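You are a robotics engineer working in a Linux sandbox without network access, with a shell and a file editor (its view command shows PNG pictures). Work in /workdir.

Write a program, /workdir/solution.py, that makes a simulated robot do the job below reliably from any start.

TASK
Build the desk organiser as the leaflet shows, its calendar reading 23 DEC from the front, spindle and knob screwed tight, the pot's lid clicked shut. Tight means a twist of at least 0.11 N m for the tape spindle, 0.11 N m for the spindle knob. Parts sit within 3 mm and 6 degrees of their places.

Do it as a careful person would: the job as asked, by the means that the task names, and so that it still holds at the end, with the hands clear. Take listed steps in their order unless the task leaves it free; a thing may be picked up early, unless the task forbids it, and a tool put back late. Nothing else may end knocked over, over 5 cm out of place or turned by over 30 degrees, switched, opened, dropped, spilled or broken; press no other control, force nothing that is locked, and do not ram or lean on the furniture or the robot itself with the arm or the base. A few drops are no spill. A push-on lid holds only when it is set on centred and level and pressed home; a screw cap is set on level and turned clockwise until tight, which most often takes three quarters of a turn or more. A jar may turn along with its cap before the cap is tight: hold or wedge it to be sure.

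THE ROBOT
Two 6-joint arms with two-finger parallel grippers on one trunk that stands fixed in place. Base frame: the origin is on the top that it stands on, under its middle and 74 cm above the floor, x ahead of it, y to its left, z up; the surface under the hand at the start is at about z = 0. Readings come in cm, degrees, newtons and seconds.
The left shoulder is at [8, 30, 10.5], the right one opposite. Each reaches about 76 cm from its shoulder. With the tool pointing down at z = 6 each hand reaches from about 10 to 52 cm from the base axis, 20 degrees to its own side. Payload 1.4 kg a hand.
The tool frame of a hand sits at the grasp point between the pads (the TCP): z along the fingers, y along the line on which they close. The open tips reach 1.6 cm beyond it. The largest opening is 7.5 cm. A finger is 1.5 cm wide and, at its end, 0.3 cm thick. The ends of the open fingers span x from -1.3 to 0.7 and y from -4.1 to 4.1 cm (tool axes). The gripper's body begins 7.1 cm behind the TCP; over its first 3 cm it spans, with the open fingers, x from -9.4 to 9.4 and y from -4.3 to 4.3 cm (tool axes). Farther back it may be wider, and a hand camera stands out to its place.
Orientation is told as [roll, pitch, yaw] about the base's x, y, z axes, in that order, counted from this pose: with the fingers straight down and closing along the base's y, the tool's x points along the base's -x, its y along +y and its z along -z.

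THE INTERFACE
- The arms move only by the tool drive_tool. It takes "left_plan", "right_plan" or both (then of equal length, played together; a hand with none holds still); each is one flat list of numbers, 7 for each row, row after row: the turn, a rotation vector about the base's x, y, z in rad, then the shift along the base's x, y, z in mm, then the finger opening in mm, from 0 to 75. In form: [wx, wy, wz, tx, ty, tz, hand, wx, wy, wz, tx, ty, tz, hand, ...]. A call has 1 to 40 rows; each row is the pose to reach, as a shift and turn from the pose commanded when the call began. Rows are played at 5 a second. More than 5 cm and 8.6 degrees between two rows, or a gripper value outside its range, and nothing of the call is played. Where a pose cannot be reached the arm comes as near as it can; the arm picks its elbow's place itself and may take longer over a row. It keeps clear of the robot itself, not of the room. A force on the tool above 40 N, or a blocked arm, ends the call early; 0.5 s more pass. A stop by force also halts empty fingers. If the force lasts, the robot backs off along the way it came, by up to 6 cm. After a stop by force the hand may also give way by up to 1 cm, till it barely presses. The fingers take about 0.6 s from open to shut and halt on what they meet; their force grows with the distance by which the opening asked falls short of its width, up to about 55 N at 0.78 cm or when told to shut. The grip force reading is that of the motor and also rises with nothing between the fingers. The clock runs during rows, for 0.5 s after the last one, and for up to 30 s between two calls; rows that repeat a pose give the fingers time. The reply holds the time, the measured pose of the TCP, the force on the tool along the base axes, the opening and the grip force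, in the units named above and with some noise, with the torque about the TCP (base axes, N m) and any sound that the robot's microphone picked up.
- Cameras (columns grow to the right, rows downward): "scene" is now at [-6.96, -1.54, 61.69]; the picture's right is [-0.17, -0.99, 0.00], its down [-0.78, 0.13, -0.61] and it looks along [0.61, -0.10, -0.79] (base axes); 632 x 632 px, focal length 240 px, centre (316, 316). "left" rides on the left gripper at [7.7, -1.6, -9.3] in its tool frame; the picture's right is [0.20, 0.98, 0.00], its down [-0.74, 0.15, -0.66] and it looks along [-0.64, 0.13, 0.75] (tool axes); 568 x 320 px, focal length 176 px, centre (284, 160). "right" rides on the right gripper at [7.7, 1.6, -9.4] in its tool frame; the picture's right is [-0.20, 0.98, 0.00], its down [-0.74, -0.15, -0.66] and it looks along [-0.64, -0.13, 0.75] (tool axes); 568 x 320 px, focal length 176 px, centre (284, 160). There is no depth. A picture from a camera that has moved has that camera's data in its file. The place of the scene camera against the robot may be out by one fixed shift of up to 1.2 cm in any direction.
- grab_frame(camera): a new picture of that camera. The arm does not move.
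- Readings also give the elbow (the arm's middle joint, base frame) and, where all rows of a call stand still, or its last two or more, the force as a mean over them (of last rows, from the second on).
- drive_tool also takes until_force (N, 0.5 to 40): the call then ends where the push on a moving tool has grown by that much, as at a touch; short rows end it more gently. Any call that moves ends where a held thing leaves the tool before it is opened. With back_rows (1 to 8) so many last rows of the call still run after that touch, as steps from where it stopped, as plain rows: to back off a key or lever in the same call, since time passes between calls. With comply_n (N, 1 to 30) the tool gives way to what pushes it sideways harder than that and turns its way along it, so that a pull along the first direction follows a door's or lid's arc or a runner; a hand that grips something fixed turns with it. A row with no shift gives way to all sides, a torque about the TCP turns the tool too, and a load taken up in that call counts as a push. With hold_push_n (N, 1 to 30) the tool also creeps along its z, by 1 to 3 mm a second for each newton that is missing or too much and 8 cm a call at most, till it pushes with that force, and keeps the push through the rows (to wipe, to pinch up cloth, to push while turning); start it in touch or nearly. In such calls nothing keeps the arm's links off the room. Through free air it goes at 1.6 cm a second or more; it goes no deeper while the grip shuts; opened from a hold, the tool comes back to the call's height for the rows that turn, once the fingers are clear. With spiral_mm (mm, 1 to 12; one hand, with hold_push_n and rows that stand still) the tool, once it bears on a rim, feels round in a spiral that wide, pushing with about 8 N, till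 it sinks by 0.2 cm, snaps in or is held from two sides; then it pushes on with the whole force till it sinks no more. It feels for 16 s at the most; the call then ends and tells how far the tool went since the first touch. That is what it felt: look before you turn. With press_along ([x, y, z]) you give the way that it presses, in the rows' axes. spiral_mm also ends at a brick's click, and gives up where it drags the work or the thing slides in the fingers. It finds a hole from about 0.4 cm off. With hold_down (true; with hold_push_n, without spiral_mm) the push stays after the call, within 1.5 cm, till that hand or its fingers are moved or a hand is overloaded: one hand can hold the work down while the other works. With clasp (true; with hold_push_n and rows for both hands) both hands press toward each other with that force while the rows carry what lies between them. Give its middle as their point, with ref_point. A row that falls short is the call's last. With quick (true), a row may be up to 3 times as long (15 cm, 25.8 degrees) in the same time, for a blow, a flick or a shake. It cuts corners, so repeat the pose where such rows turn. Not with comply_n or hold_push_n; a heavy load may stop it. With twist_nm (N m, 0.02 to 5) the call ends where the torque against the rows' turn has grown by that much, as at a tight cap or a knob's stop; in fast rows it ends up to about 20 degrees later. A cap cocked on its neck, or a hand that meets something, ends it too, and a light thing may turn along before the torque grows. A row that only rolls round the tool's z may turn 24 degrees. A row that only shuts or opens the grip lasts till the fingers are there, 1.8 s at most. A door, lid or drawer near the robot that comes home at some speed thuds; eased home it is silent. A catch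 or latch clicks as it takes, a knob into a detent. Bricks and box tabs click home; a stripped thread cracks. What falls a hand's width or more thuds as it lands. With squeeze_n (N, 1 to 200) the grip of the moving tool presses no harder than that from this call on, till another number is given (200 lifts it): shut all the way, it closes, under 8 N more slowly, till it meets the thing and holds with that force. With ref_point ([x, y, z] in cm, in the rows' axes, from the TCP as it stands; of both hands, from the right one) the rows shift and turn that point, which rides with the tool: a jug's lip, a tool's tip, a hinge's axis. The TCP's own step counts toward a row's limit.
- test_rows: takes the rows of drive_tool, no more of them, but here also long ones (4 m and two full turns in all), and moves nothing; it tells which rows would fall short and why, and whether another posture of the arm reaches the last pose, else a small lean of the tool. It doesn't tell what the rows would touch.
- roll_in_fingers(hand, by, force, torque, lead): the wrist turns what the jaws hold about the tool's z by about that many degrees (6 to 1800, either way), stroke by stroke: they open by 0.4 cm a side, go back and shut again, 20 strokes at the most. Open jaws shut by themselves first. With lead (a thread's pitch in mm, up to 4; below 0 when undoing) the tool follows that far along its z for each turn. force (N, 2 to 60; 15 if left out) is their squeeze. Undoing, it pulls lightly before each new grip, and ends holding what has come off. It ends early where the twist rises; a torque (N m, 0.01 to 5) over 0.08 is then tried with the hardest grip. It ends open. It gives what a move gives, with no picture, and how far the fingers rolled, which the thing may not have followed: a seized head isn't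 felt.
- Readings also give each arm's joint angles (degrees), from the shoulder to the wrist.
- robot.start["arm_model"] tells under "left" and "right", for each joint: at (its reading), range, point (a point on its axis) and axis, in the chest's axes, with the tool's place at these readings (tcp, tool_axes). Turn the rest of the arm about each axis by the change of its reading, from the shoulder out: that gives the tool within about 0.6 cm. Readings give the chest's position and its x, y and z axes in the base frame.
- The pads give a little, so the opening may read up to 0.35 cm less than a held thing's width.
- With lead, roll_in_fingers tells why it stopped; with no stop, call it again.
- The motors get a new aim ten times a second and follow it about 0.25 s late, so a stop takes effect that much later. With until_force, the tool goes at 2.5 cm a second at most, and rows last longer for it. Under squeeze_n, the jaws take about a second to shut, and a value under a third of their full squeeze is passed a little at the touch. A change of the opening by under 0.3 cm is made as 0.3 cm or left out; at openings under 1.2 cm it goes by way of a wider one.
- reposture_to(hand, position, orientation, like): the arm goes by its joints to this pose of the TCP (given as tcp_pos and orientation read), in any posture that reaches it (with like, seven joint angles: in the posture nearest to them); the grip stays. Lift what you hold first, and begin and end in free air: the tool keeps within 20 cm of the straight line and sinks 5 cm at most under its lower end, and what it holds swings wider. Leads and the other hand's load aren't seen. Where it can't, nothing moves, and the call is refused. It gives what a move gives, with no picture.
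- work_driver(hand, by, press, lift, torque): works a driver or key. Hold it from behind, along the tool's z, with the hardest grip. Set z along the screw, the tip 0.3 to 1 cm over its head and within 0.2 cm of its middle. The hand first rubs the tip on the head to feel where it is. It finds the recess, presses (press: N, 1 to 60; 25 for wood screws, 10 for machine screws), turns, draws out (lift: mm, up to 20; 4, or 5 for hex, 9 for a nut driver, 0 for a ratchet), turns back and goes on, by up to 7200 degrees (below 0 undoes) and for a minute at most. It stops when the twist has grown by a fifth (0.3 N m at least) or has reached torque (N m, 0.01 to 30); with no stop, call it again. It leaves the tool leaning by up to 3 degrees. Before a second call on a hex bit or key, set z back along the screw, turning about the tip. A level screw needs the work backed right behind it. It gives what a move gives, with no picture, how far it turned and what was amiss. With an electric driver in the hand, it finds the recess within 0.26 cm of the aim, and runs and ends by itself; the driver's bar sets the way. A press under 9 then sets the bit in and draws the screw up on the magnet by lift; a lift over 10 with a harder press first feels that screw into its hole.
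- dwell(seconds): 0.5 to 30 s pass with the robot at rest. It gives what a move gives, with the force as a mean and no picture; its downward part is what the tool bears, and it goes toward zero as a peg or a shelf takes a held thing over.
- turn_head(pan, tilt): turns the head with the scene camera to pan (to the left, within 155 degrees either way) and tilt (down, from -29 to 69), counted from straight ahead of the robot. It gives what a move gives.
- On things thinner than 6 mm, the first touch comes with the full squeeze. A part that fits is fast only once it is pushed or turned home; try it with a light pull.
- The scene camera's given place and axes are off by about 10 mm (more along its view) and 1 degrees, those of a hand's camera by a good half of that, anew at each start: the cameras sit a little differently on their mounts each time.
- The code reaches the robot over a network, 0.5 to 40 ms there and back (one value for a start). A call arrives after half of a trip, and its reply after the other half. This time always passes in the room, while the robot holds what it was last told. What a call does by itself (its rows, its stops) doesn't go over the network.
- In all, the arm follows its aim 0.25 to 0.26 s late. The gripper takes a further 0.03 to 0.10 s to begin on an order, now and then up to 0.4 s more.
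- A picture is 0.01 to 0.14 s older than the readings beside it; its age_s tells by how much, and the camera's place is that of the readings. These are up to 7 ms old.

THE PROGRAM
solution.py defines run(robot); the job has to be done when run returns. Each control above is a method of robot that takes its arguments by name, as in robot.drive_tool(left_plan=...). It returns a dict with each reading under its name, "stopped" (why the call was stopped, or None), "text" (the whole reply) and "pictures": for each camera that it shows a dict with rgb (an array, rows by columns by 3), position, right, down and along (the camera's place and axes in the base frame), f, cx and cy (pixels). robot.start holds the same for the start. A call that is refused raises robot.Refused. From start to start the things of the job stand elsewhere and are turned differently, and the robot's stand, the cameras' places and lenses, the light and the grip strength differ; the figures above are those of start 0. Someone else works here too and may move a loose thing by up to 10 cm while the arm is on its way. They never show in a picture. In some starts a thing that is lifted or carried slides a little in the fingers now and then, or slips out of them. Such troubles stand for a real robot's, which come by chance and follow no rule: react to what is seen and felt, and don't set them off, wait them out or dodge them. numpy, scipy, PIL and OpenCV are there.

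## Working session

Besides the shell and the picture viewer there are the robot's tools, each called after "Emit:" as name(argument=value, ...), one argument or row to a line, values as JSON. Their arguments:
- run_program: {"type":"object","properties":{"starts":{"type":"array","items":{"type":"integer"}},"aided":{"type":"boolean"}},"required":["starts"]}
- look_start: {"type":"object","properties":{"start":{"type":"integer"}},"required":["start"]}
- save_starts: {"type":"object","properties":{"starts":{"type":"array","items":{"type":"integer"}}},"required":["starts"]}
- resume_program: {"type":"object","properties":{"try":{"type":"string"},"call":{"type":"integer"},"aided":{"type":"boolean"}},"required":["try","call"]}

Start 0 reads:
clock: 0.0
left_tcp_pos: [39.85, 29.66, 10.85]
left_orientation: [-0.2, 1.1, 0.0]
left_wrist_force: [-0.7, 0.1, 0.5]
left_torque: [0.03, -0.01, -0.01]
left_opening: 7.5
left_gripper_force: 0.1
left_joint angles: [0.4, 25.8, 0.0, 76.8, 78.5, 89.8, 0.4]
left_elbow: [19.49, 29.9, 34.3]
right_tcp_pos: [18.81, -62.9, 11.65]
right_orientation: [-0.9, -0.1, -0.2]
right_wrist_force: [0.1, 0.4, 0.2]
right_torque: [-0.03, -0.02, -0.05]
right_opening: 7.5
right_gripper_force: 0.1
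right_joint angles: [-62.2, 21.2, 0.0, 81.2, 76.7, 90.4, -62.0]
right_elbow: [11.41, -40.21, 35.1]
chest position: [-0.01, -0.0, 10.48]
chest axes: [[1.0, 0.0, 0.0], [0.0, 1.0, 0.0], [0.0, 0.0, 1.0]]
head pan, tilt: [-9.7, 52.1]
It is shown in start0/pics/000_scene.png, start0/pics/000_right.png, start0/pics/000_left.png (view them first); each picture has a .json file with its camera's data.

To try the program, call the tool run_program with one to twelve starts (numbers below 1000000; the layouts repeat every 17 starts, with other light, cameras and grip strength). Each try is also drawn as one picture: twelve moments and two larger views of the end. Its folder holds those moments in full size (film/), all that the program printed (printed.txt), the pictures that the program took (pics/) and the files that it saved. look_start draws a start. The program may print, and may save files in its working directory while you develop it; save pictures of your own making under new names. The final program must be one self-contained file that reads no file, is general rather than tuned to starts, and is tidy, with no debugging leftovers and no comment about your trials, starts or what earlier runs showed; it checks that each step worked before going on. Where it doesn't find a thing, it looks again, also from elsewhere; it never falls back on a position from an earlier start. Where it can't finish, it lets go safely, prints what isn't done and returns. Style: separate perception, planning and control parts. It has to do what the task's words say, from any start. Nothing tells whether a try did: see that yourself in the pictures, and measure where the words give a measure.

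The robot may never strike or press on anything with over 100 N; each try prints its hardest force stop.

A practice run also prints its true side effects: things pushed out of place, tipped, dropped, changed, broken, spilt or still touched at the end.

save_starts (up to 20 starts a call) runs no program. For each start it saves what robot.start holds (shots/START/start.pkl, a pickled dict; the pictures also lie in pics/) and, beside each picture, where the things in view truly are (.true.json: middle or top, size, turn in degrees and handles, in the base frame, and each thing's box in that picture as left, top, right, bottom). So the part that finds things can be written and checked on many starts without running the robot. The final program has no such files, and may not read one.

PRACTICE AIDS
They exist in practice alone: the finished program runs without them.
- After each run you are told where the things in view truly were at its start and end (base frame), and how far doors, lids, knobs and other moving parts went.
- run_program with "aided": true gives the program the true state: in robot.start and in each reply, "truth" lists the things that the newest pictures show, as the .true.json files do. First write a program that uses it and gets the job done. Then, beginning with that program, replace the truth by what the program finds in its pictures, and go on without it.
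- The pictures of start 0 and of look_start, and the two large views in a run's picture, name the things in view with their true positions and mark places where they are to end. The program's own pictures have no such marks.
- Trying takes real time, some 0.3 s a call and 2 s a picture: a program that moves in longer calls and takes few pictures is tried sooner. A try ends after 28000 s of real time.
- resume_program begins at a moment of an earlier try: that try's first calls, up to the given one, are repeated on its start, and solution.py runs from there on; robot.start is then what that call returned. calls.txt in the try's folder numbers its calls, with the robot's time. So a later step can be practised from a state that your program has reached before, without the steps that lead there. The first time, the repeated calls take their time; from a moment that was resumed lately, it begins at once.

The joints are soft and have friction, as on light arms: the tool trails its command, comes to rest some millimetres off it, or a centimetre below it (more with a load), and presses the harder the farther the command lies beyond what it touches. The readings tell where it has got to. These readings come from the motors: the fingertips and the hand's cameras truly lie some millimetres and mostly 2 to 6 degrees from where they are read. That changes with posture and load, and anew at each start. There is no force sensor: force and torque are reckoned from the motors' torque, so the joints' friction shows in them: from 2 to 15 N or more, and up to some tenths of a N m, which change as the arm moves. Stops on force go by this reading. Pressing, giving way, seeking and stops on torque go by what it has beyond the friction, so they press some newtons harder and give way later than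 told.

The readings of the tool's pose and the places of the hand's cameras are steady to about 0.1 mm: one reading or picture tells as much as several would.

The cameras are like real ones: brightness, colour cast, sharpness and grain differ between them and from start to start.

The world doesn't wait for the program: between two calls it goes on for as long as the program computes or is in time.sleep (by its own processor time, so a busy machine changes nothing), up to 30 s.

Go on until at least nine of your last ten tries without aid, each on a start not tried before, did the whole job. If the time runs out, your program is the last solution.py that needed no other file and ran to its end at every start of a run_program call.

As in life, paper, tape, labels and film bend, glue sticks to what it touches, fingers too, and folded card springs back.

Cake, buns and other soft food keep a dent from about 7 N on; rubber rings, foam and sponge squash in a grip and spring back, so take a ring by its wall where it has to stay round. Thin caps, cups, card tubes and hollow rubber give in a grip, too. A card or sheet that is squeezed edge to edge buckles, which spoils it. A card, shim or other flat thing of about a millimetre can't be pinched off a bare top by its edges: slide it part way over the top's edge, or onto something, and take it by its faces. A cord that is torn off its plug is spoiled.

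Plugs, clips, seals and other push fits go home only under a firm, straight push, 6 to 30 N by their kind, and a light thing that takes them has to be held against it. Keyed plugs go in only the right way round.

```bash
cd /workdir; ls -laR . | head -50; cat start0/pics/*.json; nproc; free -g; python3 -V; pip list 2>/dev/null
```

```text
.:
total 16
drwxr-xr-x  4 agent agent 4096 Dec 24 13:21 .
drwxr-xr-x 22 root  root  4096 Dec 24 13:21 ..
drwxr-xr-x  2 agent agent 4096 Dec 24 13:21 pics
drwxr-xr-x  3 agent agent 4096 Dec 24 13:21 start0

./pics:
total 8
drwxr-xr-x 2 agent agent 4096 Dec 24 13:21 .
drwxr-xr-x 4 agent agent 4096 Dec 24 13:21 ..

./start0:
total 12
drwxr-xr-x 3 agent agent 4096 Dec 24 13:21 .
drwxr-xr-x 4 agent agent 4096 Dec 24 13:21 ..
drwxr-xr-x 2 agent agent 4096 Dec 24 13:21 pics

./start0/pics:
total 1036
drwxr-xr-x 2 agent agent   4096 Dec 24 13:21 .
drwxr-xr-x 3 agent agent   4096 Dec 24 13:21 ..
-rw-r--r-- 1 agent agent    195 Jan  1  1970 000_left.json
-rw-r--r-- 1 agent agent 259890 Jan  1  1970 000_left.png
-rw-r--r-- 1 agent agent    196 Jan  1  1970 000_right.json
-rw-r--r-- 1 agent agent 291134 Jan  1  1970 000_right.png
-rw-r--r-- 1 agent agent    195 Jan  1  1970 000_scene.json
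-rw-r--r-- 1 agent agent 479570 Jan  1  1970 000_scene.png
{"position": [32.31, 28.23, 20.38], "right": [-0.2019, 0.9794, -0.0002], "down": [0.7514, 0.155, 0.6414], "along": [0.6282, 0.1293, -0.7673], "f": 175.5, "cx": 284.0, "cy": 160.0, "age_s": 0.028}{"position": [11.05, -61.1, 21.0], "right": [0.2067, 0.9783, -0.0158], "down": [0.7373, -0.1451, 0.6597], "along": [0.6431, -0.1481, -0.7513], "f": 175.5, "cx": 284.0, "cy": 160.0, "age_s": 0.048}{"position": [-6.96, -1.54, 61.69], "right": [-0.168, -0.9858, 0.0], "down": [-0.7782, 0.1326, -0.6138], "along": [0.6051, -0.1031, -0.7894], "f": 240.2, "cx": 316.0, "cy": 316.0, "age_s": 0.022}2
               total        used        free      shared  buff/cache   available
Mem:               3           0           3           0           0           3
Swap:              0           0           0
Python 3.13.15
```

View /workdir/start0/pics/000_scene.png

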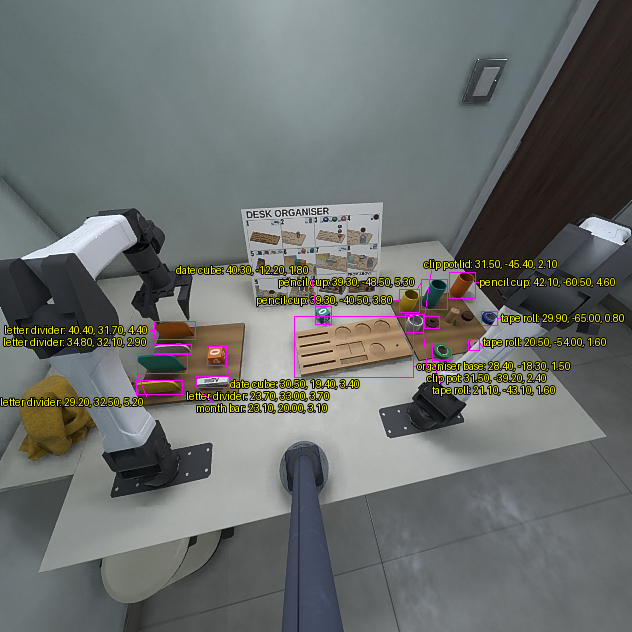

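View /workdir/start0/pics/000_right.png

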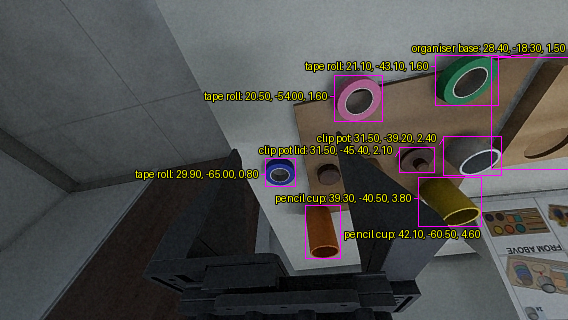

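View /workdir/start0/pics/000_left.png

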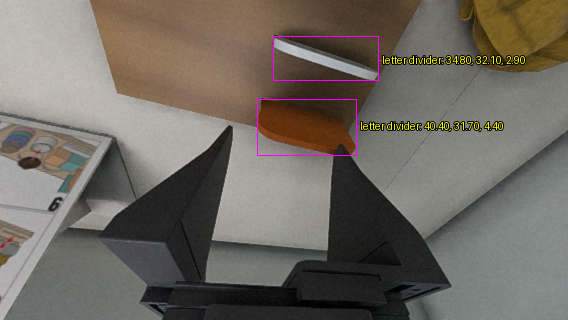

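Emit:
save_starts(
  starts=[0,1,2,3,4,5,6,7,8,9,10,11,12,13,14,15,16],
)

```text
shots/0: start.pkl, pics/000_scene.true.json, pics/000_right.true.json, pics/000_left.true.json
shots/1: start.pkl, pics/000_scene.true.json, pics/000_right.true.json, pics/000_left.true.json
shots/2: start.pkl, pics/000_scene.true.json, pics/000_right.true.json, pics/000_left.true.json
shots/3: start.pkl, pics/000_scene.true.json, pics/000_right.true.json, pics/000_left.true.json
shots/4: start.pkl, pics/000_scene.true.json, pics/000_right.true.json, pics/000_left.true.json
shots/5: start.pkl, pics/000_scene.true.json, pics/000_right.true.json, pics/000_left.true.json
shots/6: start.pkl, pics/000_scene.true.json, pics/000_right.true.json, pics/000_left.true.json
shots/7: start.pkl, pics/000_scene.true.json, pics/000_right.true.json, pics/000_left.true.json
shots/8: start.pkl, pics/000_scene.true.json, pics/000_right.true.json, pics/000_left.true.json
shots/9: start.pkl, pics/000_scene.true.json, pics/000_right.true.json, pics/000_left.true.json
shots/10: start.pkl, pics/000_scene.true.json, pics/000_right.true.json, pics/000_left.true.json
shots/11: start.pkl, pics/000_scene.true.json, pics/000_right.true.json, pics/000_left.true.json
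shots/12: start.pkl, pics/000_scene.true.json, pics/000_right.true.json, pics/000_left.true.json
shots/13: start.pkl, pics/000_scene.true.json, pics/000_right.true.json, pics/000_left.true.json
shots/14: start.pkl, pics/000_scene.true.json, pics/000_right.true.json, pics/000_left.true.json
shots/15: start.pkl, pics/000_scene.true.json, pics/000_right.true.json, pics/000_left.true.json
shots/16: start.pkl, pics/000_scene.true.json, pics/000_right.true.json, pics/000_left.true.json
```

```bash
cd /workdir; ls -R shots/0; python3 - <<'E'
import json,pickle,numpy as np
for c in ['scene']:
    d=json.load(open(f'shots/0/pics/000_{c}.true.json'))
    print(type(d))
    for t in (d if isinstance(d,list) else d.items()): print(t)
s=pickle.load(open('shots/0/start.pkl','rb'))
for k,v in s.items():
    if k=='pictures':
        for c,p in v.items(): print(c,{kk:(vv if kk!='rgb' else vv.shape) for kk,vv in p.items()})
    else: print(k,v)
E
```

```text
shots/0:
pics
start.pkl

shots/0/pics:
000_left.json
000_left.png
000_left.true.json
000_right.json
000_right.png
000_right.true.json
000_scene.json
000_scene.png
000_scene.true.json
<class 'dict'>
('time_s', 0.0)
('things', [{'name': 'organiser base', 'centre': [28.4, -18.3, 1.5], 'size': [32.0, 14.0, 3.0], 'yaw': -89.0, 'tilt': 0, 'foot_top_z': [0.0, 3.0], 'box': [294, 316, 413, 377]}, {'name': 'letter divider', 'centre': [34.8, 32.1, 2.9], 'size': [9.0, 0.6, 5.0], 'yaw': -94.0, 'tilt': 0, 'foot_top_z': [0.4, 5.4], 'box': [153, 344, 191, 354]}, {'name': 'letter divider', 'centre': [23.7, 33.0, 3.7], 'size': [9.0, 0.6, 6.5], 'yaw': -94.0, 'tilt': 0, 'foot_top_z': [0.4, 6.9], 'box': [136, 380, 182, 394]}, {'name': 'letter divider', 'centre': [40.4, 31.7, 4.4], 'size': [9.0, 0.6, 8.0], 'yaw': -94.0, 'tilt': 0, 'foot_top_z': [0.4, 8.4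], 'box': [154, 321, 195, 339]}, {'name': 'letter divider', 'centre': [29.2, 32.5, 5.2], 'size': [9.0, 0.6, 9.5], 'yaw': -94.0, 'tilt': 0, 'foot_top_z': [0.4, 9.9], 'box': [137, 353, 187, 373]}, {'name': 'pencil cup', 'centre': [39.3, -48.5, 5.3], 'size': [4.8, 4.8, 9.0], 'yaw': 90.0, 'tilt': 0, 'foot_top_z': [0.8, 9.8], 'box': [421, 279, 447, 309]}, {'name': 'pencil cup', 'centre': [42.1, -60.5, 4.6], 'size': [4.8, 4.8, 7.5], 'yaw': 132.0, 'tilt': 0, 'foot_top_z': [0.8, 8.3], 'box': [449, 272, 475, 298]}, {'name': 'pencil cup', 'centre': [39.3, -40.5, 3.8], 'size': [4.8, 4.8, 6.0], 'yaw': 90.0, 'tilt': 0, 'foot_top_z': [0.8, 6.8], 'box': [399, 289, 419, 312]}, {'name': 'date cube', 'centre': [40.3, -12.2, 1.8], 'size': [3.6, 3.6, 3.6], 'yaw': -155.0, 'tilt': 0, 'foot_top_z': [0.0, 3.6], 'box': [315, 306, 331, 324]}, {'name': 'date cube', 'centre': [30.5, 19.4, 3.4], 'size': [3.6, 3.6, 3.6], 'yaw': -4.0, 'tilt': 0, 'foot_top_z': [1.6, 5.2], 'box': [207, 346, 226, 365]}, {'name': 'month bar', 'centre': [23.1, 20.0, 3.1], 'size': [7.6, 1.6, 1.6], 'yaw': -94.0, 'tilt': 0, 'foot_top_z': [2.3, 3.9], 'box': [196, 376, 229, 387]}, {'name': 'clip pot', 'centre': [31.5, -39.2, 2.4], 'size': [4.4, 4.4, 3.2], 'yaw': 90.0, 'tilt': 0, 'foot_top_z': [0.8, 4.0], 'box': [405, 314, 423, 332]}, {'name': 'tape roll', 'centre': [20.5, -54.0, 1.6], 'size': [4.6, 4.6, 1.5], 'yaw': -178.0, 'tilt': 0, 'foot_top_z': [0.8, 2.3], 'box': [468, 339, 479, 350]}, {'name': 'tape roll', 'centre': [21.1, -43.1, 1.6], 'size': [4.6, 4.6, 1.5], 'yaw': 99.0, 'tilt': 0, 'foot_top_z': [0.8, 2.3], 'box': [432, 343, 451, 360]}, {'name': 'tape roll', 'centre': [29.9, -65.0, 0.8], 'size': [4.6, 4.6, 1.5], 'yaw': -1.0, 'tilt': 0, 'foot_top_z': [0.0, 1.5], 'box': [481, 311, 497, 325]}, {'name': 'clip pot lid', 'centre':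 [31.5, -45.4, 2.1], 'size': [4.4, 4.4, 2.5], 'yaw': 90.0, 'tilt': 0, 'foot_top_z': [0.8, 3.3], 'box': [424, 316, 439, 328]}])
stopped None
text clock: 0.0
left_tcp_pos: [39.85, 29.66, 10.85]
left_orientation: [-0.2, 1.1, 0.0]
left_wrist_force: [-0.7, 0.1, 0.5]
left_torque: [0.03, -0.01, -0.01]
left_opening: 7.5
left_gripper_force: 0.1
left_joint angles: [0.4, 25.8, 0.0, 76.8, 78.5, 89.8, 0.4]
left_elbow: [19.49, 29.9, 34.3]
right_tcp_pos: [18.81, -62.9, 11.65]
right_orientation: [-0.9, -0.1, -0.2]
right_wrist_force: [0.1, 0.4, 0.2]
right_torque: [-0.03, -0.02, -0.05]
right_opening: 7.5
right_gripper_force: 0.1
right_joint angles: [-62.2, 21.2, 0.0, 81.2, 76.7, 90.4, -62.0]
right_elbow: [11.41, -40.21, 35.1]
chest position: [-0.01, -0.0, 10.48]
chest axes: [[1.0, 0.0, 0.0], [0.0, 1.0, 0.0], [0.0, 0.0, 1.0]]
head pan, tilt: [-9.7, 52.1]
clock 0.0
left_tcp_pos [39.85, 29.66, 10.85]
left_orientation [-0.2, 1.1, 0.0]
left_wrist_force [-0.7, 0.1, 0.5]
left_torque [0.03, -0.01, -0.01]
left_opening 7.5
left_gripper_force 0.1
left_joint angles [0.4, 25.8, 0.0, 76.8, 78.5, 89.8, 0.4]
left_elbow [19.49, 29.9, 34.3]
right_tcp_pos [18.81, -62.9, 11.65]
right_orientation [-0.9, -0.1, -0.2]
right_wrist_force [0.1, 0.4, 0.2]
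right_torque [-0.03, -0.02, -0.05]
right_opening 7.5
right_gripper_force 0.1
right_joint angles [-62.2, 21.2, 0.0, 81.2, 76.7, 90.4, -62.0]
right_elbow [11.41, -40.21, 35.1]
chest position [-0.01, -0.0, 10.48]
chest axes [[1.0, 0.0, 0.0], [0.0, 1.0, 0.0], [0.0, 0.0, 1.0]]
head pan, tilt [-9.7, 52.1]
scene {'position': array([-6.96, -1.54, 61.69]), 'right': array([-0.168 , -0.9858,  0.    ]), 'down': array([-0.7782,  0.1326, -0.6138]), 'along': array([ 0.6051, -0.1031, -0.7894]), 'f': 240.2, 'cx': 316.0, 'cy': 316.0, 'age_s': 0.022, 'rgb': (632, 632, 3)}
right {'position': array([ 11.05, -61.1 ,  21.  ]), 'right': array([ 0.2067,  0.9783, -0.0158]), 'down': array([ 0.7373, -0.1451,  0.6597]), 'along': array([ 0.6431, -0.1481, -0.7513]), 'f': 175.5, 'cx': 284.0, 'cy': 160.0, 'age_s': 0.048, 'rgb': (320, 568, 3)}
left {'position': array([32.31, 28.23, 20.38]), 'right': array([-2.019e-01,  9.794e-01, -2.000e-04]), 'down': array([0.7514, 0.155 , 0.6414]), 'along': array([ 0.6282,  0.1293, -0.7673]), 'f': 175.5, 'cx': 284.0, 'cy': 160.0, 'age_s': 0.028, 'rgb': (320, 568, 3)}
arm_model {'left': {'at': [0.4, 25.79, 0.0, 76.81, 78.51, 89.75, 0.4], 'range': [[-148.0, 173.0], [-88.0, 118.0], [0.0, 0.0], [2.0, 175.0], [-88.0, 88.0], [2.0, 178.0], [-118.0, 118.0]], 'point': [[6.0, 30.0, -4.09], [8.0, 29.98, 0.0], [8.0, 29.98, 0.0], [19.49, 29.9, 23.77], [44.7, 29.73, 24.29], [48.51, 29.71, 16.81], [44.49, 29.72, 13.36]], 'axis': [[0.0, 0.0, -1.0], [0.0069, 1.0, 0.0], [0.0, 0.0, 0.0], [0.0069, 1.0, 0.0], [0.0069, 1.0, 0.0], [0.9998, -0.0069, -0.0193], [0.0193, 0.0042, 0.9998]], 'slides': [False, False, False, False, False, False, False], 'tcp': [39.84, 29.66, 0.34], 'tool_axes': [[-0.9998, -0.0001, 0.0193], [-0.0002, 1.0, -0.0042], [-0.0193, -0.0042, -0.9998]]}, 'right': {'at': [-62.2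, 21.22, 0.0, 81.22, 76.7, 90.38, -62.03], 'range': [[-148.0, 173.0], [-88.0, 118.0], [0.0, 0.0], [2.0, 175.0], [-88.0, 88.0], [2.0, 178.0], [-118.0, 118.0]], 'point': [[6.0, -30.0, -4.09], [6.94, -31.77, 0.0], [6.94, -31.77, 0.0], [11.39, -40.22, 24.61], [23.15, -62.53, 25.2], [25.05, -66.12, 17.86], [23.21, -62.68, 14.27]], 'axis': [[0.0, 0.0, 1.0], [0.8846, 0.4664, 0.0], [0.0, 0.0, 0.0], [0.8846, 0.4664, 0.0], [0.8846, 0.4664, 0.0], [-0.4664, 0.8845, -0.015], [0.0011, -0.0164, -0.9999]], 'slides': [False, False, False, False, False, False, False], 'tcp': [18.82, -62.89, 1.16], 'tool_axes': [[-1.0, 0.0029, -0.0012], [0.003, 0.9999, -0.0164], [0.0011, -0.0164, -0.9999]]}}
```

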